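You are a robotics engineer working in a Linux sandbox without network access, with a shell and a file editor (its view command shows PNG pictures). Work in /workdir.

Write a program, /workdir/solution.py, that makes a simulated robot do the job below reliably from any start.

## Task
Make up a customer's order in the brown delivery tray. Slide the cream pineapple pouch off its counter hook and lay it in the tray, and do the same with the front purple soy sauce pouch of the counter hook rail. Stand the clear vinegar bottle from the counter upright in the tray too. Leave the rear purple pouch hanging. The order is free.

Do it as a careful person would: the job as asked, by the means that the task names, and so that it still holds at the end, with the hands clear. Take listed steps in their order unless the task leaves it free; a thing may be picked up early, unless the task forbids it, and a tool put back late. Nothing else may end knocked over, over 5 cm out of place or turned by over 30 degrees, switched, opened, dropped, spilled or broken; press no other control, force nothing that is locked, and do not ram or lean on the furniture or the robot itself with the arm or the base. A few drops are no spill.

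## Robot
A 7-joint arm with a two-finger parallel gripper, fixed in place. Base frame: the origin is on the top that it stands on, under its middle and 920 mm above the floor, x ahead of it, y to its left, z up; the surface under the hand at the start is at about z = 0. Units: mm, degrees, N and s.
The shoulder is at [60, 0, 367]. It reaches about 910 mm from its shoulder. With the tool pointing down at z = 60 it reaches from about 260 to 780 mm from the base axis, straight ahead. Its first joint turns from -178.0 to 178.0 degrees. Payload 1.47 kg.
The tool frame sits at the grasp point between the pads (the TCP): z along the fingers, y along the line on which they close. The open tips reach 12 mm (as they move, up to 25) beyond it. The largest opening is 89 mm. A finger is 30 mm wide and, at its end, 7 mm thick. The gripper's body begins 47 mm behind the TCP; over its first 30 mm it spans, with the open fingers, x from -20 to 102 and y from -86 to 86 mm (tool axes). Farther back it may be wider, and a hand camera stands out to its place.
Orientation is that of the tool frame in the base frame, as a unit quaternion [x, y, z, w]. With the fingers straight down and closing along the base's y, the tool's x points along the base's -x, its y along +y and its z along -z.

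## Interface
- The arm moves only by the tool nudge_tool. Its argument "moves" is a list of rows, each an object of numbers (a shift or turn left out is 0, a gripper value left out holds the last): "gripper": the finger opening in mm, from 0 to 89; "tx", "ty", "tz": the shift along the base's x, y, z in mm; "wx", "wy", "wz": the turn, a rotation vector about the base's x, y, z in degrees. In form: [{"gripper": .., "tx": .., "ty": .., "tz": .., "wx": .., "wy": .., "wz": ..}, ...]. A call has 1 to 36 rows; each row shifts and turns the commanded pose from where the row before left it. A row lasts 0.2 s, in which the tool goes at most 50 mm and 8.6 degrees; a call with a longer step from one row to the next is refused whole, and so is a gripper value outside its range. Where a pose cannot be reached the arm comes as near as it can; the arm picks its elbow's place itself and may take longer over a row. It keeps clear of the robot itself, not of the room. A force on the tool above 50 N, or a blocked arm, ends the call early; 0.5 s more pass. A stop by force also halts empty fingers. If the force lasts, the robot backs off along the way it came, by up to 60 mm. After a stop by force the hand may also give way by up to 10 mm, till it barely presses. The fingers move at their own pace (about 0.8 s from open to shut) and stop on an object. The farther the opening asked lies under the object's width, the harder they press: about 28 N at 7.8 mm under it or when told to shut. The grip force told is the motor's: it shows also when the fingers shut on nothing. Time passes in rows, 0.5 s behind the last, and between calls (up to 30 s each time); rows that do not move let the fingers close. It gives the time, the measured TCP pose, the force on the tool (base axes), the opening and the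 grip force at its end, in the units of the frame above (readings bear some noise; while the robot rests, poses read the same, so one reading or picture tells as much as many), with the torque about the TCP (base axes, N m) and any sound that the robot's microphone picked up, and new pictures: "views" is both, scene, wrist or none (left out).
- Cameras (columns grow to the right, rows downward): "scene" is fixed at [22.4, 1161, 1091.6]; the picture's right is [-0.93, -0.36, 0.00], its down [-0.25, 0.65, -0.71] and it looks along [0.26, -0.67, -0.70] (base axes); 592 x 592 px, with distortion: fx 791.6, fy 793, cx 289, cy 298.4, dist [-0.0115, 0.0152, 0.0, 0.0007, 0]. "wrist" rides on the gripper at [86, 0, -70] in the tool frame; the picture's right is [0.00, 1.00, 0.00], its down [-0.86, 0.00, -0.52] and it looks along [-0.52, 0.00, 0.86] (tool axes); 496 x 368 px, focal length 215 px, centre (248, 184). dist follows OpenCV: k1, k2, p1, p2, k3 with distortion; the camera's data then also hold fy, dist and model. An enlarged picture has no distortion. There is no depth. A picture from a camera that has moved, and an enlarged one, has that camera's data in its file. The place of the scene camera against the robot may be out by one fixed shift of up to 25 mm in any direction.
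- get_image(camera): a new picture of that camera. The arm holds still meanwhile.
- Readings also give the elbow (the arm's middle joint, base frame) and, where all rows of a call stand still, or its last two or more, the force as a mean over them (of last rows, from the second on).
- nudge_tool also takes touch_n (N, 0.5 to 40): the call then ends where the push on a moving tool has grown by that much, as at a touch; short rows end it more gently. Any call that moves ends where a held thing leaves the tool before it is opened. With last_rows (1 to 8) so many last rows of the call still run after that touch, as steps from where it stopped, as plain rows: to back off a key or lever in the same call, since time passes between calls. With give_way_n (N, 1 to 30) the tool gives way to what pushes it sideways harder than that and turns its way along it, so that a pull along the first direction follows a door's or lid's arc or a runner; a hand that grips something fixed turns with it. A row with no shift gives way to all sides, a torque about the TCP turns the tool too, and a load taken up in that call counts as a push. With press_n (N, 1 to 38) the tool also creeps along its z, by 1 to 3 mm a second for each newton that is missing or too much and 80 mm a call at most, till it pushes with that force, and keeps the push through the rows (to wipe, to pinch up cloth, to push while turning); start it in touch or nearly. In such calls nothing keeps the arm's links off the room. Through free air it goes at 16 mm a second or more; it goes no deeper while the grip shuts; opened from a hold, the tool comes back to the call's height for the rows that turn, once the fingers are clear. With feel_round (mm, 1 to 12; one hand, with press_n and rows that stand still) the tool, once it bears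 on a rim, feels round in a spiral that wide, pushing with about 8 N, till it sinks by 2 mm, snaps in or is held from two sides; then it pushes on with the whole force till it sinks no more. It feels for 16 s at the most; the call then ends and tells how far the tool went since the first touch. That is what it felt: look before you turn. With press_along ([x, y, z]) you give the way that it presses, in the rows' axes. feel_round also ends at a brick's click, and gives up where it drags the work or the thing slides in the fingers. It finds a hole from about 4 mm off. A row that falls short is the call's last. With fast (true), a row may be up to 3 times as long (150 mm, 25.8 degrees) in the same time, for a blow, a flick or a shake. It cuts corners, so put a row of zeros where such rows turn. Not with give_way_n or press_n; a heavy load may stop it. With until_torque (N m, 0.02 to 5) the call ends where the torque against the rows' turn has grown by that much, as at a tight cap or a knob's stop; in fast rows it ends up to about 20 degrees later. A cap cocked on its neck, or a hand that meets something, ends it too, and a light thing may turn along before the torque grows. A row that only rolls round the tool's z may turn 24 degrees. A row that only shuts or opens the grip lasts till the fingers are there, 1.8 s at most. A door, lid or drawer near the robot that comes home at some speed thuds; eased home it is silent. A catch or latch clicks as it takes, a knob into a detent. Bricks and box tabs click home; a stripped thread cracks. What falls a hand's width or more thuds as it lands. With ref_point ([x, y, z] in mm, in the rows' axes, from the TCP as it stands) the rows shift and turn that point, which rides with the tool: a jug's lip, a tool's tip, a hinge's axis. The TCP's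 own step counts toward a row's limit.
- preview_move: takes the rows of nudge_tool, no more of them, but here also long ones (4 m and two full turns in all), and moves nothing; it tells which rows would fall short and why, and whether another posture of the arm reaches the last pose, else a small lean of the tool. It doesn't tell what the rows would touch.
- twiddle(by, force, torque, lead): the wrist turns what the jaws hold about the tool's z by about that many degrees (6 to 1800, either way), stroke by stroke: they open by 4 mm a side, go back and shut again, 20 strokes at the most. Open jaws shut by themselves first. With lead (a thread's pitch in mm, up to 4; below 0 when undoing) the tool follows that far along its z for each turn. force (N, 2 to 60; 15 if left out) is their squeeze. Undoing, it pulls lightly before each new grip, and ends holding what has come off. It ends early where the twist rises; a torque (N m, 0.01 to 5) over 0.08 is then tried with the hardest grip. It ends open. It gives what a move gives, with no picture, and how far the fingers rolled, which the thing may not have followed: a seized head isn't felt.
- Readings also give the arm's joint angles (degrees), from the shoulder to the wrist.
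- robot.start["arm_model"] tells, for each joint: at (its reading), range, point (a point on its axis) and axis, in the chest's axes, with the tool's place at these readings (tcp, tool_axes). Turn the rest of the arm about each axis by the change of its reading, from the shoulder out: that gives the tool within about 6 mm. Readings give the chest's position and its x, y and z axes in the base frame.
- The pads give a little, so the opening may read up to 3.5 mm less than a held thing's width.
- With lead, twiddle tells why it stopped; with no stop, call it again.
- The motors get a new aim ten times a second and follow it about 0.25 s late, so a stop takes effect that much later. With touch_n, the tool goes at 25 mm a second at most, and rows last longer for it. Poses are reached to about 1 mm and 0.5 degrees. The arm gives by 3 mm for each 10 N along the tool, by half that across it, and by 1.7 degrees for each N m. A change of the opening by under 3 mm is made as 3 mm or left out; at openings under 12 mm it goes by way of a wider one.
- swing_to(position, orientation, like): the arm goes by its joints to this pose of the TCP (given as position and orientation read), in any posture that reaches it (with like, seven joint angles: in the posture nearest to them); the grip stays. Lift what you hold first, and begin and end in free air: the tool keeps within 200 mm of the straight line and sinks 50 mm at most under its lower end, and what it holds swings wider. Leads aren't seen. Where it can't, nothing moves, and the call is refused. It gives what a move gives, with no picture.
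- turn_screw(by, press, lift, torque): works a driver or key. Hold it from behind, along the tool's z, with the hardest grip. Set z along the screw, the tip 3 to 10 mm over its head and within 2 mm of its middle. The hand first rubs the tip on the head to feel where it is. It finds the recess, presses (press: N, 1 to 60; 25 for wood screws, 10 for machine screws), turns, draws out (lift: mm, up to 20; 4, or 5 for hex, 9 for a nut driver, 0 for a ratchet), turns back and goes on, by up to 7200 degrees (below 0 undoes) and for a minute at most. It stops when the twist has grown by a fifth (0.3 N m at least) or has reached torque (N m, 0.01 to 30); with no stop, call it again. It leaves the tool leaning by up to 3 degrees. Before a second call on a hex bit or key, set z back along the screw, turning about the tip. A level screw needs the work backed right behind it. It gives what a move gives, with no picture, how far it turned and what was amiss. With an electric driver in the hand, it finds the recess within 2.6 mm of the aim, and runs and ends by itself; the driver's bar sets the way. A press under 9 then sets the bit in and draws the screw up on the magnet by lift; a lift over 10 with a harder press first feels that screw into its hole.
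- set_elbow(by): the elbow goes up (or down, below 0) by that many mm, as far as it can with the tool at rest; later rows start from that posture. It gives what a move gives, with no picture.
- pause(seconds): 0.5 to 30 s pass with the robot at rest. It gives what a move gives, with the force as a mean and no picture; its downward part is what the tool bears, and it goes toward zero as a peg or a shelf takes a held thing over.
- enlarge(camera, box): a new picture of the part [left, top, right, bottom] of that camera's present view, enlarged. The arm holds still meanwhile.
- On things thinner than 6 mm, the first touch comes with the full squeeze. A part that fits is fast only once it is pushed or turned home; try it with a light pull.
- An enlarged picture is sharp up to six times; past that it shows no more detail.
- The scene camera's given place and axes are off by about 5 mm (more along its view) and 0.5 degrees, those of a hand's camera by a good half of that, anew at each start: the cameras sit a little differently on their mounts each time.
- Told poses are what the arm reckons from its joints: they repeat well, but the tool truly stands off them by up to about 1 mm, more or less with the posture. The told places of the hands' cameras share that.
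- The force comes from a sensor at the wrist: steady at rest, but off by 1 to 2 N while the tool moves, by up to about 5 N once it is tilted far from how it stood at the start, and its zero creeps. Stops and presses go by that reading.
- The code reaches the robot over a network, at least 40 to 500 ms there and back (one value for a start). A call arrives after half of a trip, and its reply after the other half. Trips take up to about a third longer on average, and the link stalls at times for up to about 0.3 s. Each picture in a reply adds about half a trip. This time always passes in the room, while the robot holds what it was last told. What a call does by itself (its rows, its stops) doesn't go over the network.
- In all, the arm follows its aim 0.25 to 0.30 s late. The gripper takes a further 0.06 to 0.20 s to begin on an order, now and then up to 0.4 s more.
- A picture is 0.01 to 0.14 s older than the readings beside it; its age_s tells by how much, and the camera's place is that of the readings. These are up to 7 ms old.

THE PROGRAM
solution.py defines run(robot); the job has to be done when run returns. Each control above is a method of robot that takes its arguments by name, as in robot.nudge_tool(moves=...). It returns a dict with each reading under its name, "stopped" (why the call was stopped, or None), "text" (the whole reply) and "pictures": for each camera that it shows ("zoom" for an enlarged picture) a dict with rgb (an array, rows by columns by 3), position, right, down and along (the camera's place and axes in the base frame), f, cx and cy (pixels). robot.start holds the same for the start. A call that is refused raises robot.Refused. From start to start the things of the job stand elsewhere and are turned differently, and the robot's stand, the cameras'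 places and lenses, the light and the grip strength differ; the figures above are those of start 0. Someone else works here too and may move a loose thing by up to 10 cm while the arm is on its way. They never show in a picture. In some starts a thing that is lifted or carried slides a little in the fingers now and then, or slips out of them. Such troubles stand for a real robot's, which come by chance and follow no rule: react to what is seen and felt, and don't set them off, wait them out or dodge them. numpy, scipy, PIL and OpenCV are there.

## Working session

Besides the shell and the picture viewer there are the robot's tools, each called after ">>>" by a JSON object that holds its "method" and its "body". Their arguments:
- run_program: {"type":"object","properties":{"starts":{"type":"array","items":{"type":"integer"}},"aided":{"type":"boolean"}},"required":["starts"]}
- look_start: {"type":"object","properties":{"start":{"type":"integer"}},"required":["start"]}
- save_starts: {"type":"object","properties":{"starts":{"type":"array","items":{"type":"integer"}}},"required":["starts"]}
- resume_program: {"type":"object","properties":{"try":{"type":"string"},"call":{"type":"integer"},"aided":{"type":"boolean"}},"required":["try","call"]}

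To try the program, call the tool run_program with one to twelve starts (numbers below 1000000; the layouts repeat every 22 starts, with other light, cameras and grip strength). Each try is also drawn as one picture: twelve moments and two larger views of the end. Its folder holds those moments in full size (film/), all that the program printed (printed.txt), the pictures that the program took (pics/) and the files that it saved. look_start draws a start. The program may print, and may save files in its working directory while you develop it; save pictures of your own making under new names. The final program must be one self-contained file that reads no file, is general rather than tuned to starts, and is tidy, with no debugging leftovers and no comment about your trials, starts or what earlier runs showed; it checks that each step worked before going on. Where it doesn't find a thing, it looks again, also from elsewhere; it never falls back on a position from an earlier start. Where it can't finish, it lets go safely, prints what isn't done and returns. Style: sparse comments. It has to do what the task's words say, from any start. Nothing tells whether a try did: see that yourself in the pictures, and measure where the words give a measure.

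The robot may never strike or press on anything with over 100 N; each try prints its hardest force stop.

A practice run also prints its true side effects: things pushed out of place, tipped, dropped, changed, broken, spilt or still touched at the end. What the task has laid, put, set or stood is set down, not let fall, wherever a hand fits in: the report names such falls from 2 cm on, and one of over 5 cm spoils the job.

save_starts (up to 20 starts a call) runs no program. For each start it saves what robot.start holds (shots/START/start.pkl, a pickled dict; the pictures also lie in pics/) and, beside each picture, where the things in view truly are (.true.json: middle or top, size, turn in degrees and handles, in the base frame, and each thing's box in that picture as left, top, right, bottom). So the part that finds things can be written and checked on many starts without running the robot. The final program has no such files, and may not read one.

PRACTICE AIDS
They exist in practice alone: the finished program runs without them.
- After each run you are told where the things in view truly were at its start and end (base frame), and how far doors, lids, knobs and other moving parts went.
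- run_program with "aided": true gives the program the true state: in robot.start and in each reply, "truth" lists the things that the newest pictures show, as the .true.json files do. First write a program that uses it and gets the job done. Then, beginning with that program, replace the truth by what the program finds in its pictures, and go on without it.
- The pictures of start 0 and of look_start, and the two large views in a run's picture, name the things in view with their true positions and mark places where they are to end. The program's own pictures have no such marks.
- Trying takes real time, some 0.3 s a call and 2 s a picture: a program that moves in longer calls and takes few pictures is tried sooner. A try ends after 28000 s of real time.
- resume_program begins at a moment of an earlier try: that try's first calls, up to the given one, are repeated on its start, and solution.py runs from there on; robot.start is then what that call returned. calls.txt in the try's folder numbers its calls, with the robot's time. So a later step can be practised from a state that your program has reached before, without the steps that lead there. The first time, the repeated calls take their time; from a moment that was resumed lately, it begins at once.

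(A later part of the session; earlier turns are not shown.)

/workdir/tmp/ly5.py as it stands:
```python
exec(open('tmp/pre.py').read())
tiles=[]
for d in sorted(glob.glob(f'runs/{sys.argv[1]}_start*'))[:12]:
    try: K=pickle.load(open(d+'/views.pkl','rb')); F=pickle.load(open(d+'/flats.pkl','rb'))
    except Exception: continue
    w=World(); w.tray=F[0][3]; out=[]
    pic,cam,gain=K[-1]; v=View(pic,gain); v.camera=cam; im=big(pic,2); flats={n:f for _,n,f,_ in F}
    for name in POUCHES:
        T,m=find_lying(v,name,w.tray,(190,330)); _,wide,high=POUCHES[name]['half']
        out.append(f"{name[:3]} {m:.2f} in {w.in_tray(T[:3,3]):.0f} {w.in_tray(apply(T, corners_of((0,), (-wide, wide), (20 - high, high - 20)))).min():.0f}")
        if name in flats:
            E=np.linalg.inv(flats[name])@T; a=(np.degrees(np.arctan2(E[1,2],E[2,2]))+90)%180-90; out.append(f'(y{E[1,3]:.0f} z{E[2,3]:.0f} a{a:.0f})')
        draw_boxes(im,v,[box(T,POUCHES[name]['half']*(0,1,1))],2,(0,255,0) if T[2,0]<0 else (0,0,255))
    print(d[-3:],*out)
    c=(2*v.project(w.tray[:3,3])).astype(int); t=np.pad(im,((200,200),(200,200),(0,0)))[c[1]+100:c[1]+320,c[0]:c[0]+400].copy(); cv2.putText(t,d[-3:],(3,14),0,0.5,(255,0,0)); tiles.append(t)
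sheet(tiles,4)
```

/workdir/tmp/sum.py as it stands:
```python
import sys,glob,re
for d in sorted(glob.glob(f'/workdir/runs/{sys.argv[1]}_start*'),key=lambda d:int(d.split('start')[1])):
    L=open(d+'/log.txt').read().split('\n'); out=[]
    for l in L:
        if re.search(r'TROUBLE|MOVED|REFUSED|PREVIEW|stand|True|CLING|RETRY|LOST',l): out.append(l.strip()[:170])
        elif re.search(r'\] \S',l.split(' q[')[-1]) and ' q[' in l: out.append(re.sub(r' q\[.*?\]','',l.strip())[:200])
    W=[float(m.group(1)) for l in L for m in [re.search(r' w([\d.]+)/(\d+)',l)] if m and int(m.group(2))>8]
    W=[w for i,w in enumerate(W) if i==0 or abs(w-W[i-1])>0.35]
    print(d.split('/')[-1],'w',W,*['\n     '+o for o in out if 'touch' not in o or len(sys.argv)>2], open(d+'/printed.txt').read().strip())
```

```bash
cd /workdir && python3 tmp/sum.py 031 | cut -c1-160 | grep -v "stopped in row"; python3 tmp/ly5.py 031
```

```text
031_start121 w [31.0, 10.1, 1.4, 0.0, 4.7, 1.4, 0.0] 
031_start122 w [30.8, 10.0, 1.6, 0.0, 4.4, 1.6, 0.0] 
031_start123 w [30.8, 5.5, 1.6, 0.0, 4.3, 1.6, 0.0] 
031_start124 w [30.4, 9.9, 1.7, 0.0, 1.7, 0.0] 
031_start125 w [30.9, 9.7, 1.7, 0.0, 4.4, 1.7, 0.0] 
031_start126 w [30.8, 4.9, 1.8, 0.0, 4.9, 1.8, 0.0] 
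031_start127 w [30.4, 10.8, 1.6, 0.0, 4.8, 1.6, 0.0] 
031_start128 w [30.8, 9.7, 1.5, 0.0, 4.8, 1.5, 0.0] 
031_start129 w [30.8, 4.5, 1.8, 0.0, 1.8, 0.0] 
031_start130 w [30.8, 5.5, 1.6, 0.0, 5.3, 1.6, 0.0] 
031_start131 w [30.8, 9.9, 1.5, 1.9, 1.5, 0.0, 4.6, 1.5, 0.0] 
031_start132 w [30.4, 4.9, 1.5, 1.9, 0.0, 4.9, 1.5, 1.9, 1.5, 0.0] 
121 soy 0.82 in 109 25 (y-11 z-0 a23) pin 0.85 in 100 27 (y4 z-0 a-3)
122 soy 0.81 in 101 18 (y-6 z9 a5) pin 0.83 in 99 26 (y8 z2 a-2)
123 soy 0.58 in 84 11 (y62 z-27 a-1) pin 0.87 in 90 36 (y-4 z2 a2)
124 soy 0.80 in 98 20 (y-6 z-1 a9) pin 0.89 in 103 42 (y3 z-8 a-7)
125 soy 0.78 in 62 -13 (y-53 z35 a-3) pin 0.86 in 98 23 (y16 z-19 a-17)
126 soy 0.84 in 94 21 (y-4 z-1 a2) pin 0.88 in 101 29 (y4 z-3 a-5)
127 soy 0.79 in 63 -19 (y-45 z38 a1) pin 0.86 in 100 27 (y5 z-1 a-4)
128 soy 0.74 in 73 -11 (y-6 z24 a24) pin 0.83 in 92 17 (y8 z9 a3)
129 soy 0.80 in 99 23 (y6 z6 a-3) pin 0.81 in 84 25 (y15 z-5 a-8)
130 soy 0.59 in 73 -2 (y60 z-38 a5) pin 0.86 in 99 41 (y5 z4 a-6)
131 soy 0.75 in 109 25 (y-19 z-8 a18) pin 0.68 in 102 30 (y5 z-3 a-4)
132 soy 0.85 in 95 25 (y2 z6 a4) pin 0.67 in 81 25 (y16 z-2 a-19)
```

View /workdir/tmp/v.png

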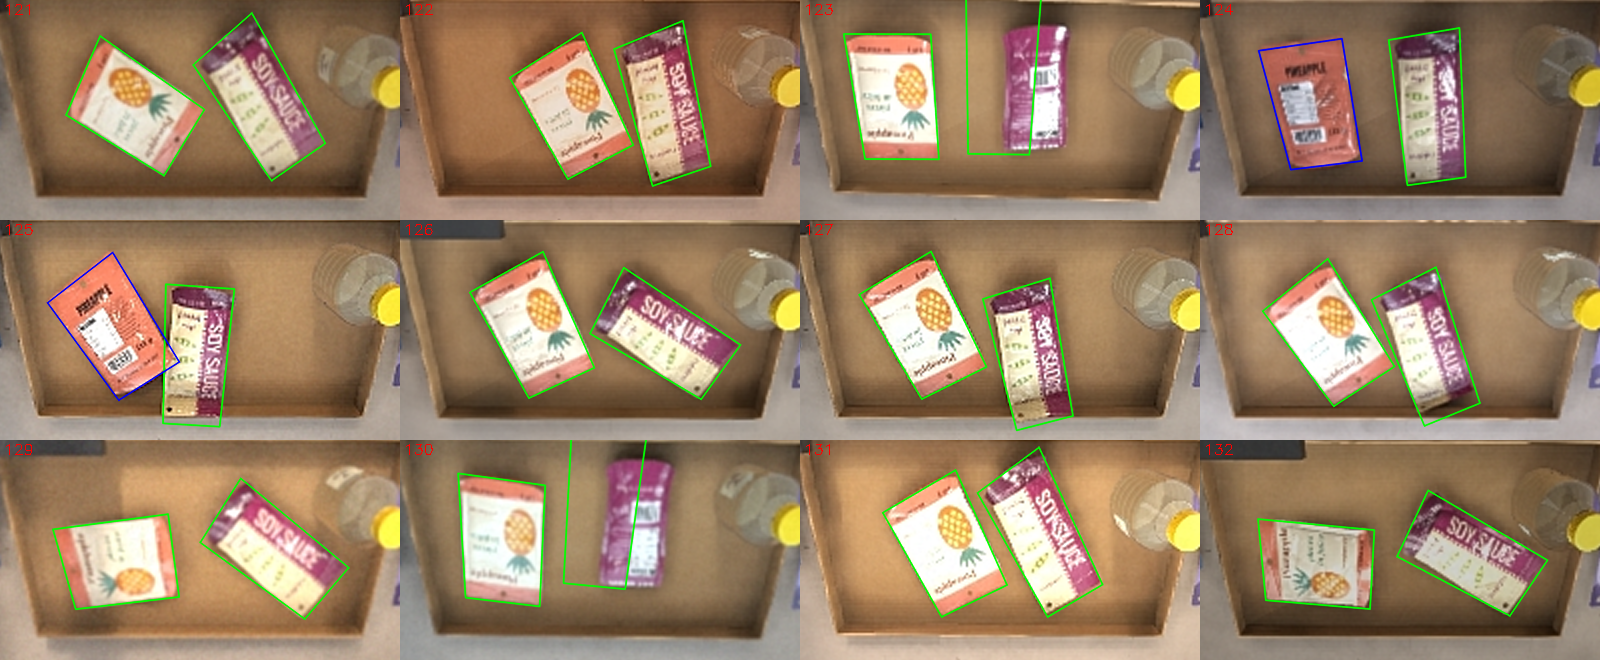

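```bash
cd /workdir && wc -l src/*.py tmp/dev.py solution.py && cat tmp/build.sh && cat src/a_geom.py src/b_model.py
```

```text
   103 src/a_geom.py
   127 src/b_model.py
   268 src/c2_sight.py
    91 src/c_world.py
   338 src/d_plan.py
   103 src/e_arm.py
   348 src/f_job.py
    30 tmp/dev.py
  1408 solution.py
  2816 total
#!/bin/bash
cd /workdir; cat src/a_geom.py src/b_model.py src/c_world.py src/c2_sight.py src/d_plan.py src/e_arm.py src/f_job.py tmp/dev.py "$@" > solution.py; python3 -m py_compile solution.py
"""Makes up the order: the vinegar bottle, the front soy pouch and the pineapple pouch go into the tray."""
from collections import Counter
from itertools import islice, product

import cv2
import numpy as np
from scipy import ndimage, optimize
from scipy.sparse import csgraph
from scipy.spatial.transform import Rotation

UP = np.array([0.0, 0.0, 1.0])


class Trouble(Exception):
    """A step did not work."""


# ---------------------------------------------------------------- geometry

def unit(v):
    v = np.asarray(v, float)
    return v / np.linalg.norm(v, axis=-1, keepdims=True)


def heading(degrees):
    return np.array([np.cos(np.radians(degrees)), np.sin(np.radians(degrees)), 0.0])


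def azimuth(v):
    return np.degrees(np.arctan2(v[1], v[0]))


def turn(axis, degrees):
    return Rotation.from_rotvec(unit(axis) * np.radians(degrees)).as_matrix()


def axes(z, y):
    z = unit(z)
    y = unit(y - z * np.dot(y, z))
    return np.column_stack([np.cross(y, z), y, z])


def pose(position, rotation=None):
    T = np.zeros(np.shape(position)[:-1] + (4, 4)) + np.eye(4)
    T[..., :3, 3] = position
    if rotation is not None:
        T[..., :3, :3] = rotation
    return T


def shifted(T, by):
    T = T.copy()
    T[..., :3, 3] += by
    return T


def apply(T, points):
    return np.asarray(points, float) @ np.swapaxes(T[..., :3, :3], -1, -2) + (
        T[:3, 3] if T.ndim == 2 else T[..., None, :3, 3])


def difference(A, B):
    """Shift (mm) and rotation vector (rad), in base axes, that take pose A to pose B."""
    R = B[..., :3, :3] @ np.swapaxes(A[..., :3, :3], -1, -2)
    return B[..., :3, 3] - A[..., :3, 3], Rotation.from_matrix(R).as_rotvec()


def between(A, B, share):
    shift, spin = difference(A, B)
    T = shifted(A, shift * share)
    T[..., :3, :3] = Rotation.from_rotvec(spin * share).as_matrix() @ A[..., :3, :3]
    return T


def box(T, half, radius=0.0):
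    """An obstacle: a box with half sizes `half` at pose T, grown by `radius`."""
    return T, np.asarray(half, float), radius


def rod(a, b, radius):
    a, b = np.asarray(a, float), np.asarray(b, float)
    return box(pose((a + b) / 2, axes(b - a, np.array([0.3, 0.8, 0.1]))), (0, 0, np.linalg.norm(b - a) / 2), radius)


def gap(balls, radii, obstacles):
    """Least distance from each set of balls to the obstacles."""
    least = np.full(balls.shape[:-2], 1e3)
    for T, half, radius in obstacles:
        d = np.abs((balls - T[:3, 3]) @ T[:3, :3]) - half
        outside = np.maximum(d, 0)
        distance = np.sqrt(np.einsum('...i,...i', outside, outside)) - radius - radii
        least = np.minimum(least, distance.min(-1))
    return least


def corners_of(xs, ys, zs):
    return np.array(list(product(xs, ys, zs)), float)


def ball_grid(xs, ys, zs, radius):
    return np.array([(x, y, z, radius) for x, y, z in product(xs, ys, zs)], float)


# ---------------------------------------------------------------- model of the robot

CAMERA_IN_TOOL = pose((86, 0, -70), axes((-0.5165, 0, 0.8563), np.array([-0.8563, 0, -0.5165])))
ROBOT_POLE = rod((-100, 172, 100), (-100, 172, 1000), 45)
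ROBOT_STAND = [box(pose((0, 48, 50)), (142, 192, 52)), ROBOT_POLE, rod((60, 0, 100), (60, 0, 370), 68)]


def tip_reach(opening):
    """How far the finger tips stand beyond the TCP."""
    return 25 - 13 * (opening / 89) ** 2.2


def finger_balls(opening):
    y, z = opening / 2, tip_reach(opening)
    return np.vstack([ball_grid((-10, 0, 10), (-y - 3.5, y + 3.5), (z - 4,), 4.5),
                      ball_grid((-8, 8), (-y - 6, y + 6), (z - 17, z - 31), 8)])


def hand_balls(opening):
    y, z = opening / 2, tip_reach(opening)
    wide = 39 + 0.4 * opening
    return np.vstack([ball_grid((0,), (-y - 10, y + 10), (z - 49,), 15),
                      ball_grid((0,), (-wide, wide), (z - 73, z - 85), 14),
                      ball_grid((0,), (-32, 0, 32), (-70,), 22),
                      ball_grid((-6, 6), (-22, 22), (-95, -124), 31),
                      [(-40, 0, -105, 22), (92, 0, -76, 25), (66, 0, -106, 14), (48, 0, -124, 16),
                       (0, 0, -165, 46), (0, -50, -168, 16)]])


class Model:
    """Kinematics and a ball model of the arm; works on whole batches of postures (radians)."""

    def __init__(self, start):
        m = start['arm_model']
        chest = np.array(start['chest position'])
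        self.limits = np.radians(m['range'])
        self.axis, self.point = unit(m['axis']), np.array(m['point']) + chest
        tool = pose(m['tcp'] + chest, Rotation.from_matrix(np.array(m['tool_axes']).T).as_matrix())
        # Re-express the chain about the posture with all joints at zero.
        straight = self.links(-np.radians(m['at']))
        self.tool = straight[6] @ tool
        self.point = np.array([apply(T, p) for T, p in zip(straight, self.point)])
        self.axis = np.array([T[:3, :3] @ a for T, a in zip(straight, self.axis)])
        shoulder, elbow, wrist, flange = self.point[[1, 3, 5, 6]]
        self.arm_balls = [(1, shoulder + (0, 0, 110), 80), (1, shoulder + (0, 0, 190), 62),
                          (2, elbow - (25, 0, 40), 66), (3, elbow + (0, 35, 0), 62), (3, elbow - (0, 35, 0), 62),
                          (3, wrist - (-15, 0, 285), 68), (3, wrist - (0, 0, 220), 52),
                          (4, wrist - (0, 0, 160), 50), (4, wrist - (0, 30, 118), 48),
                          (4, wrist - (0, 62, 65), 40), (4, wrist - (0, 52, 0), 44),
                          (5, wrist + (0, 8, 0), 50), (5, flange - (0, 0, 98), 48), (5, flange - (0, 0, 55), 46)]

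    def links(self, q):
        q = np.asarray(q, float)
        T, chain = np.eye(4), []
        for i, (axis, point) in enumerate(zip(self.axis, self.point)):
            K = np.cross(np.eye(3), axis)
            angle = q[..., i, None, None]
            step = np.zeros(q.shape[:-1] + (4, 4))
            step[..., :3, :3] = np.eye(3) + np.sin(angle) * K + (1 - np.cos(angle)) * (K @ K)
            step[..., :3, 3] = point - step[..., :3, :3] @ point
            step[..., 3, 3] = 1
            T = T @ step
            chain.append(T)
        return chain

    def tcp(self, q):
        return self.links(q)[6] @ self.tool

    def solve(self, goal, q, rounds):
        """Least-norm steps toward the goal poses, as the arm itself takes them."""
        for k in range(rounds + 1):
            chain = self.links(q)
            T = chain[6] @ self.tool
            shift, spin = difference(T, goal)
            error = np.concatenate([shift / 300, spin], -1)
            if k == rounds:
                return q, np.linalg.norm(error, axis=-1) < 0.004
            axis = np.stack([L[:, :3, :3] @ a for L, a in zip(chain, self.axis)], 1)
            point = np.stack([L[:, :3, :3] @ p + L[:, :3, 3] for L, p in zip(chain, self.point)], 1)
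            J = np.concatenate([np.cross(axis, T[:, None, :3, 3] - point) / 300, axis], -1)
            step = (J @ np.linalg.solve(np.swapaxes(J, 1, 2) @ J + 1e-3 * np.eye(6), error[..., None]))[..., 0]
            step /= np.maximum(1, np.abs(step).max(-1, keepdims=True) / 0.35)
            q = np.clip(q + step, *self.limits.T)

    def postures(self, goals):
        """Elbow-up postures that reach the goals: (index of the goal, posture)."""
        wrist = goals[:, :3, 3] - 247 * goals[:, :3, 2] - self.point[1]
        reach = np.clip(np.linalg.norm(wrist, axis=1), 200, 620)
        seeds = []
        for swivel in (-0.7, 0, 0.7):
            q = np.zeros((len(goals), 7))
            inner = np.arccos(reach / 650)
            q[:, 0] = np.arctan2(wrist[:, 1], wrist[:, 0]) - 0.8 * swivel
            q[:, 1] = np.arctan2(np.hypot(wrist[:, 0], wrist[:, 1]), wrist[:, 2]) - inner - 0.18
            q[:, 2] = swivel
            q[:, 3] = 2 * inner + 0.4
            M = np.swapaxes(self.links(q)[3][:, :3, :3], 1, 2) @ goals[:, :3, :3] @ self.tool[:3, :3].T
            q[:, 4] = np.arctan2(M[:, 1, 2], M[:, 0, 2])
            q[:, 5] = np.arccos(np.clip(M[:, 2, 2], -1, 1))
            q[:, 6] = np.arctan2(M[:, 2, 1], -M[:, 2, 0])
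            seeds.append(np.clip(q, *self.limits.T))
        index = np.tile(np.arange(len(goals)), len(seeds))
        q, reached = self.solve(goals[index], np.vstack(seeds), 12)
        return index[reached], q[reached]

    def comfort(self, q):
        """Degrees to the nearest joint limit or singular posture, where the arm's path is hard to foresee."""
        spare = np.minimum(q - self.limits[:, 0], self.limits[:, 1] - q).min(-1)
        shoulder, wrist = (np.hypot(q[..., i], np.cos(q[..., j])) for i, j in ((1, 2), (5, 4)))
        return np.degrees(np.min([spare, q[..., 3] - 0.5, q[..., 5] - 0.12, shoulder - 0.45, wrist - 0.3], 0))

    def clearance(self, q, opening, obstacles, load=None, near=()):
        """Least gap of the robot and its load to the obstacles; the fingers and load may touch those in `near`."""
        chain = self.links(q)
        T = chain[6] @ self.tool
        arm = np.stack([chain[i][..., :3, :3] @ p + chain[i][..., :3, 3] for i, p, _ in self.arm_balls], -2)
        arm_radii = np.array([r for _, _, r in self.arm_balls], float)
        hand, ends = hand_balls(opening), finger_balls(opening)
        if load is not None:
            ends = np.vstack([ends, load])
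        everything = list(obstacles) + list(near)
        return np.min([gap(arm, arm_radii + 8, everything + [ROBOT_POLE]),
                       gap(arm[..., 7:, :], arm_radii[7:], ROBOT_STAND),
                       gap(apply(T, hand[:, :3]), hand[:, 3], everything + ROBOT_STAND),
                       gap(apply(T, ends[:, :3]), ends[:, 3], list(obstacles) + ROBOT_STAND)], 0)
```

```bash
cd /workdir && cat src/e_arm.py src/f_job.py
```

```text
# ---------------------------------------------------------------- moving

def rows_between(A, B, step, spin_step):
    shift, spin = difference(A, B)
    spin = np.degrees(spin)
    n = int(max(np.linalg.norm(shift) / step, np.linalg.norm(spin) / spin_step)) + 1
    return [dict(zip(('tx', 'ty', 'tz', 'wx', 'wy', 'wz'), (np.r_[shift, spin] / n).tolist()))] * n


class Arm:
    def __init__(self, robot):
        self.robot, self.model, self.reading = robot, Model(robot.start), robot.start
        self.trail = []

    @property
    def pose(self):
        return pose(self.reading['position'], Rotation.from_quat(self.reading['orientation']).as_matrix())

    @property
    def q(self):
        return np.radians(self.reading['joint angles'])

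    @property
    def width(self):
        return self.reading['grip_width']

    @property
    def gripping(self):
        return self.reading['grip_force'] > 4 and self.width > 0.7

    def rows(self, poses, step, spin_step):
        return [row for A, B in zip([self.pose, *poses], poses) for row in rows_between(A, B, step, spin_step)]

    def reaches(self, *poses):
        text = self.robot.preview_move(moves=self.rows(poses, 1000, 170))['text']
        if 'fall short' in text: note('PREVIEW', text[:300])  # DEV
        return 'fall short' not in text

    def attempt(self, *poses, step=30.0, spin_step=6.0, **options):
        """Straight moves through the poses. Returns why the arm didn't get there, or None."""
        rows = self.rows(poses, step, spin_step)
        for k in range(0, len(rows), 36):
            self.reading = self.robot.nudge_tool(moves=rows[k:k + 36], **options)
            log(self, 'move')  # DEV
            if self.reading['stopped']:
                return self.reading['stopped']
        shift, spin = difference(self.pose, poses[-1])
        return 'out of reach' if np.linalg.norm(shift) > 12 or np.linalg.norm(spin) > 0.12 else None

    def move(self, *poses, **options):
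        why = self.attempt(*poses, **options)
        if why:
            raise Trouble(f'the arm stopped: {why}')

    def carry(self, *poses, **options):
        """Moves pose by pose with something in the fingers, and keeps the way back."""
        for T in poses:
            self.trail.append(self.pose)
            self.move(T, **options)
            if not self.gripping:
                raise Trouble('it slipped out of the fingers')

    def take_back(self):
        """Returns what the fingers hold to where they gripped it."""
        if self.gripping and self.trail:
            self.attempt(*self.trail[::-1], step=5, touch_n=10)

    def let_go(self, opening):
        self.grip(opening)
        self.attempt(backed(self.pose, 70), step=10, touch_n=12)

    def wiggle(self, obstacles):
        """Rolls the hand both ways, as far as there is room."""
        qs = self.q + np.radians(np.arange(-25, 26, 5))[:, None] * np.eye(7)[6]
        free = (self.model.clearance(qs, self.width, obstacles) > 2) & (np.abs(qs[:, 6]) < self.model.limits[6, 1] - 0.15)
        if free.any():
            self.move(*self.model.tcp(qs[free][[0, -1]]), self.pose, spin_step=8)

    def grip(self, opening, wait=0.0):
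        self.trail = []
        self.reading = self.robot.nudge_tool(moves=[{'gripper': float(opening)}])
        if wait:
            self.reading = self.robot.pause(seconds=wait)
        log(self, f'grip {opening}')  # DEV

    def swing(self, way):
        """Joint moves through the postures, in hops short enough to stay on the checked line."""
        for goal in way:
            start = self.q
            hops = int(np.abs((goal - start) * (1, 1, 1, 1, 0.7, 0.7, 0.3)).max() / 0.6) + 1
            for q in np.linspace(start, goal, hops + 1)[1:]:
                T = self.model.tcp(q)
                try:
                    self.reading = self.robot.swing_to(position=T[:3, 3].tolist(), like=np.degrees(q).tolist(),
                                                       orientation=Rotation.from_matrix(T[:3, :3]).as_quat().tolist())
                except self.robot.Refused:
                    note('REFUSED')  # DEV
                    self.move(*self.model.tcp(np.linspace(self.q, q, 5)[1:]))
                log(self, f'swing dq {np.degrees(np.abs(self.q - q).max()):.1f}')  # DEV
                if self.reading['stopped']:
                    raise Trouble(f'the arm stopped: {self.reading["stopped"]}')


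# ---------------------------------------------------------------- the job

ORDER = {'bottle': 'vinegar bottle', 'soy': 'front soy sauce pouch', 'pineapple': 'pineapple pouch'}
OVERVIEWS = [(0, 66), (20, 66), (-20, 66), (0, 56)]
MOST_TRIES = 4


class Job:
    def __init__(self, robot):
        self.robot, self.arm, self.world = robot, Arm(robot), World()
        self.gain, self.mount, self.scene_error = None, np.eye(4), np.eye(4)
        self.tries, self.unhooked, self.unseen = Counter(), set(), {*ORDER, 'rear'}
        self.rear_out = None

    # Looking

    def hand_view(self):
        picture = self.robot.get_image(camera='wrist')['pictures']['wrist']
        view = View(picture, self.gain)
        view.camera = view.camera @ self.mount
        keep(picture, view)  # DEV
        return view

    def scene_view(self):
        view = View(self.robot.get_image(camera='scene')['pictures']['scene'])
        view.camera = self.scene_error @ view.camera
        return view

    def aim(self, target, distance, *angles, right=np.zeros(3)):
        """Points the hand camera at the target from the first (azimuth, elevation) that is in reach."""
        eyes = viewpoints(self.world, target, distance, *angles)
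        for way in plan_look(self.arm, self.world.obstacles(), target, eyes, right):
            return self.arm.swing(way)
        raise Trouble('there is no place to look from')

    def look(self, target, distance, *angles):
        self.aim(target, distance, *angles)
        return self.hand_view()

    def overview(self, angles):
        self.aim(apply(self.world.rail, (-225, 0, 60)), 620, *angles, right=self.world.rail[:3, 1])
        self.arm.grip(WIDE_OPEN)
        view = self.hand_view()
        if self.gain is None:
            self.gain, self.mount = view.gain, mount_error([view, View(self.robot.start['pictures']['wrist'])])
            view.camera = view.camera @ self.mount
        return view

    def find_counter(self):
        """The rail and the tray, roughly, from the fixed camera."""
        views = [View(self.robot.start['pictures']['scene'])]
        for _ in range(3):
            (rail, rail_mark), (tray, tray_mark) = find_rail(views), find_tray(views)
            note('coarse', round(rail_mark, 2), round(tray_mark, 2))  # DEV
            if rail_mark > SEEN['rail'] and tray_mark > SEEN['tray']:
                self.world.rail, self.world.tray = rail, tray
                return
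            here = self.arm.pose
            self.arm.attempt(shifted(here, 70 * UP - 0.12 * here[:3, 3] * (1, 1, 0)))
            views = [self.scene_view(), self.hand_view()]
        raise Trouble("the hook rail and the tray can't be seen")

    def inspect(self):
        """Finds everything anew from above the counter, from further places as long as something doesn't show."""
        world = self.world
        self.unseen = {*ORDER, 'rear'}
        for k in range(len(OVERVIEWS)):
            view = self.overview(OVERVIEWS[k:] + OVERVIEWS[:k])
            (rail, rail_mark), (tray, tray_mark) = fit_rail(view, world.rail), fit_tray(view, world.tray, 130)
            note('fine', round(rail_mark, 2), round(tray_mark, 2), self.mount[:3, 3])  # DEV
            if rail_mark < SEEN['rail'] or tray_mark < SEEN['tray']:
                continue
            ends = corners_of((0,), (-POST, POST), (0,))
            badly_aimed = np.abs(apply(rail, ends) - apply(world.rail, ends)).max() > 90
            world.rail, world.tray = world.rail if world.hooks else rail, tray
            if badly_aimed:
                continue
            self.scene_error = tray @ np.linalg.inv(fit_tray(self.scene_view(), tray, 70)[0]) @ self.scene_error
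            self.unseen = {name for name in (*ORDER, 'rear') if name in self.unseen and not self.locate(view, name)}
            tell(world)  # DEV
            if not self.unseen:
                return
            note('UNSEEN', self.unseen)  # DEV

    def locate(self, view, name):
        """Updates a thing's place from an overview; tells whether the thing shows."""
        world = self.world
        middle = world.rail @ pose((-310, 0, 0))
        if name == 'bottle':
            stays = world.bottle is not None and find_cap(view, CAP_MIDDLE, world.bottle[:3, 3], 20) is not None
            return stays or self.find_bottle(view, middle[:3, 3], 700)
        if name == 'rear':
            return 'soy' in world.hooks and fit_pouch(view, world.hooks['soy'], 'soy')[1]
        if self.tries[name]:
            flat, mark = find_lying(view, name, middle, (190, POST + 40))
            note('lying', name, round(mark, 2), flat[:3, 3], None if name not in world.lying else flat[:3, 3] - world.lying[name][:3, 3])  # DEV
            if mark > SEEN['lying']:
                self.off_hook(name)
                world.lying[name] = flat
                return True
        if name in self.unhooked:
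            return False
        hook = world.hooks[name] if name in world.hooks else find_hook(view, world.rail, name)
        out, shows = (0, False) if hook is None else fit_pouch(view, hook, name)
        if shows:
            self.hang(name, hook, out)
        return shows

    def hang(self, name, hook, out):
        self.world.hooks[name], self.world.hanging[name] = hook, hook @ on_hook(name, out)
        if name == 'soy':
            self.world.rear = hook @ on_hook(name, out - POUCH_PITCH if self.rear_out is None else self.rear_out)

    def off_hook(self, name):
        self.unhooked.add(name)
        self.world.hanging.pop(name, None)

    def find_bottle(self, view, near, reach):
        cap = find_cap(view, CAP_MIDDLE, near, reach)
        if cap is not None:
            self.world.bottle = pose(cap * (1, 1, 0))
        return cap is not None

    def cap_offset(self):
        """How far across its view the hand camera sees the cap from where it should be; None if it isn't there."""
        view, cap = self.hand_view(), apply(self.world.bottle, CAP_MIDDLE * UP)
        pattern, across = cap_pattern(view, cap), view.camera[:3, :2].T
        by, mark = search(lambda by: contrast(pattern, pose(cap + by @ across)), (0, 0), (14, 14))
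        note('cap offset', by, round(mark, 2))  # DEV
        return by @ across if mark > 0.28 and np.linalg.norm(by) < 10 else None

    def tray_moved(self):
        view, tray = self.scene_view(), self.world.tray
        seen, mark = fit_tray(view, tray, 120)
        shift, spin = difference(tray, seen)
        moved = (np.linalg.norm(shift) + TRAY_HALF[1] * np.linalg.norm(spin) > 14
                 and mark > refine(tray_pattern(view, tray, 3, 7), tray, (5, 5, 1))[1] + 0.1)
        note('tray check', shift, round(np.degrees(spin[2]), 1), round(mark, 2), moved)  # DEV
        if moved:
            self.world.tray = seen
        return moved

    def measure_pouch(self, name):
        """The hook from its front, and the pouch's place along it from the side."""
        world = self.world
        hook = world.hooks[name]
        hole = apply(world.hanging[name], POUCHES[name]['hole'])
        out = apply(np.linalg.inv(hook), hole) @ OUTWARD - WIRE[0] @ OUTWARD
        target = hole - 35 * hook[:3, 0] - 30 * UP
        side = -1 if name == 'soy' else 1
        fronts = [(0, 60), (0, 48), (0, 72), (-15, 60), (15, 60)]
        sides = [(side * 52, 38), (side * 52, 50), (side * 40, 38), (-side * 45, 45)]
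        k = self.tries[name] - 1
        front = fit_hook(self.look(target, 270, *fronts[k:], *fronts[:k]), hook, out, (6, 14, 3))
        view = self.look(target, 270, *sides[k:], *sides[:k])
        beside = fit_hook(view, hook, out, (6, 14, 3))
        if front is None or beside is None:
            raise Trouble("its hook can't be seen")
        out, shows = fit_pouch(view, beside, name)
        out += (beside[:3, 3] - front[:3, 3]) @ front[:3, :3] @ OUTWARD
        if not shows or name == 'soy' and self.rear_out is not None and out < self.rear_out + POUCH_PITCH / 2:
            raise Trouble("it doesn't show on its hook")
        if name == 'soy' and self.rear_out is None:
            self.rear_out = out - POUCH_PITCH
        self.hang(name, front, out)
        tell(world)  # DEV

    def untried(self, plans, name):
        """The plans, with those that earlier tries began with put last."""
        earlier = list(islice(plans, self.tries[name] - 1))
        yield from plans
        yield from earlier

    # The bottle

    def approach_bottle(self):
        """Brings the open fingers before the cap; returns the grip."""
        arm, world = self.arm, self.world
        arm.grip(CAP_OPENING)
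        for _ in range(3):
            cap = apply(world.bottle, CAP_MIDDLE * UP)
            if not self.find_bottle(self.look(cap, 300, (0, 48), (40, 48), (-40, 48), (0, 35)), cap, 160):
                raise Trouble("it isn't where it was")
            tell(world)  # DEV
            for way, grip in self.untried(plan_bottle_grip(arm, world), 'bottle'):
                arm.swing(way)
                if arm.reaches(grip, shifted(grip, 15 * UP)):
                    break
            else:
                raise Trouble('there is no free way to it')
            offset = self.cap_offset()
            if offset is not None:
                world.bottle = shifted(world.bottle, offset * (1, 1, 0))
                return shifted(grip, offset * (1, 1, 0))
            note('BOTTLE MOVED')  # DEV
        raise Trouble("it doesn't stay put")

    def carry_bottle(self):
        arm, world = self.arm, self.world
        if not arm.gripping or abs(arm.width - CAP_WIDTH) > 4:
            raise Trouble('the fingers missed its cap')
        held = np.linalg.inv(arm.pose) @ world.bottle
        self.tray_moved()
        for _ in range(3):
            path = next((p for p in plan_carry(arm.model, world, held, arm.q) if arm.reaches(*p)), None)
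            if path is None:
                raise Trouble('there is no free way to carry it')
            arm.carry(path[0], step=10)
            arm.carry(*path[1:-1], step=20, spin_step=4)
            if not self.tray_moved():
                break
        arm.trail.append(arm.pose)
        touched = (arm.attempt(shifted(path[-1], 12 * UP), step=5, touch_n=4)
                   or arm.attempt(shifted(path[-1], -16 * UP), step=1.5, touch_n=3))
        foot = (arm.pose @ held)[:3, 3]
        note('foot', foot)  # DEV
        if not touched or not arm.gripping or foot[2] > TRAY_FLOOR + 16:
            raise Trouble("it didn't come to stand on the tray's floor")
        world.bottle = pose((foot[0], foot[1], TRAY_FLOOR))

    def place_bottle(self):
        arm = self.arm
        grip = self.approach_bottle()
        try:
            arm.move(grip, step=10, touch_n=8)
            arm.grip(SHUT, wait=0.6)
            self.carry_bottle()
        except Trouble:
            arm.take_back()
            raise
        finally:
            arm.let_go(CAP_OPENING)

    # The pouches

    def unhook(self, name):
        """Slides the pouch off its hook; returns its pose in the tool."""
        arm, world = self.arm, self.world
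        arm.grip(POUCH_OPENING)
        self.measure_pouch(name)
        for way, grip, slide, held in self.untried(plan_pouch_grip(arm, world, name), name):
            arm.swing(way)
            if arm.reaches(grip, *slide):
                break
        else:
            raise Trouble('there is no free way to it')
        try:
            arm.move(grip, step=10, touch_n=10)
            arm.grip(SHUT, wait=1.0)
            snap(self.robot, grip[:3, 3], 100)  # DEV
            if not arm.gripping:
                raise Trouble('the fingers missed it')
            arm.carry(*slide, step=4, touch_n=10)
        except Trouble:
            arm.take_back()
            arm.let_go(POUCH_OPENING)
            raise
        self.off_hook(name)
        return held

    def lay(self, name, held):
        arm, world = self.arm, self.world
        self.tray_moved()
        for _ in range(3):
            for way, path, flat in plan_lay(arm, world, name, held):
                arm.swing(way)
                if not arm.gripping:
                    raise Trouble('it slipped out of the fingers')
                if arm.reaches(*path[1:], *withdrawal(path[-1], flat)):
                    break
            else:
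                raise Trouble('there is no free way to lay it')
            if not self.tray_moved():
                break
        note('flat', flat[:3, 3], azimuth(flat[:3, 2]), flat[2, 0])  # DEV
        arm.move(*path[1:], step=12)
        snap(self.robot, flat[:3, 3], 150)  # DEV
        world.lying[name] = flat
        self.release(name, path[-1])

    def release(self, name, T):
        """Leaves the laid pouch. A flap that clings to a pad is felt by shutting the fingers, and wiggled off."""
        arm = self.arm
        loose, clear, away = withdrawal(T, self.world.lying[name])
        arm.grip(POUCH_OPENING)
        for _ in range(4):
            arm.move(loose, clear, step=8)
            self.hand_view(); FLATS.append((len(KEPT)-1,name,self.world.lying[name],self.world.tray)); pickle.dump(FLATS,open('flats.pkl','wb'))  # DEV
            arm.grip(SHUT)
            if not arm.gripping:
                return arm.move(away, step=10)
            note('CLING')  # DEV
            arm.move(backed(T, 15), step=10)
            arm.grip(LOOSE_OPENING)
            arm.wiggle(self.world.obstacles(name))
            arm.grip(POUCH_OPENING)
        raise Trouble('it clings to the fingers')

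    def place_pouch(self, name):
        arm = self.arm
        if name in self.unhooked:
            raise Trouble('it lies outside the tray')
        held = self.unhook(name)
        try:
            self.lay(name, held)
        except Trouble:
            if arm.gripping:
                arm.attempt(plan_lowering(arm, self.world.obstacles(name)), step=6, touch_n=6)
            arm.let_go(POUCH_OPENING)
            raise

    # The whole order

    def next_thing(self):
        return next((name for name in ORDER if self.tries[name] < MOST_TRIES and name not in self.unseen
                     and not self.world.delivered(name)), None)

    def work(self):
        self.find_counter()
        self.inspect()
        for name in iter(self.next_thing, None):
            self.tries[name] += 1
            try:
                if name == 'bottle':
                    self.place_bottle()
                else:
                    self.place_pouch(name)
            except Trouble as trouble:
                print(f'The {ORDER[name]}: {trouble}.')
                note('TROUBLE', name, trouble)  # DEV
                self.robot.get_image(camera='scene'); self.robot.get_image(camera='wrist')  # DEV
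            self.inspect()

    def report(self):
        faults = [f"the {label} isn't seen in the tray" for name, label in ORDER.items()
                  if name in self.unseen or not self.world.delivered(name)]
        if 'rear' in self.unseen:
            faults.append("the rear soy sauce pouch isn't seen on its hook")
        print(f"Not done: {'; '.join(faults)}." if faults else 'The order is made up.')


def run(robot):
    job = Job(robot)
    try:
        job.work()
    except (Trouble, robot.Refused) as trouble:
        print(f'Stopped: {trouble}.')
    job.report()
```

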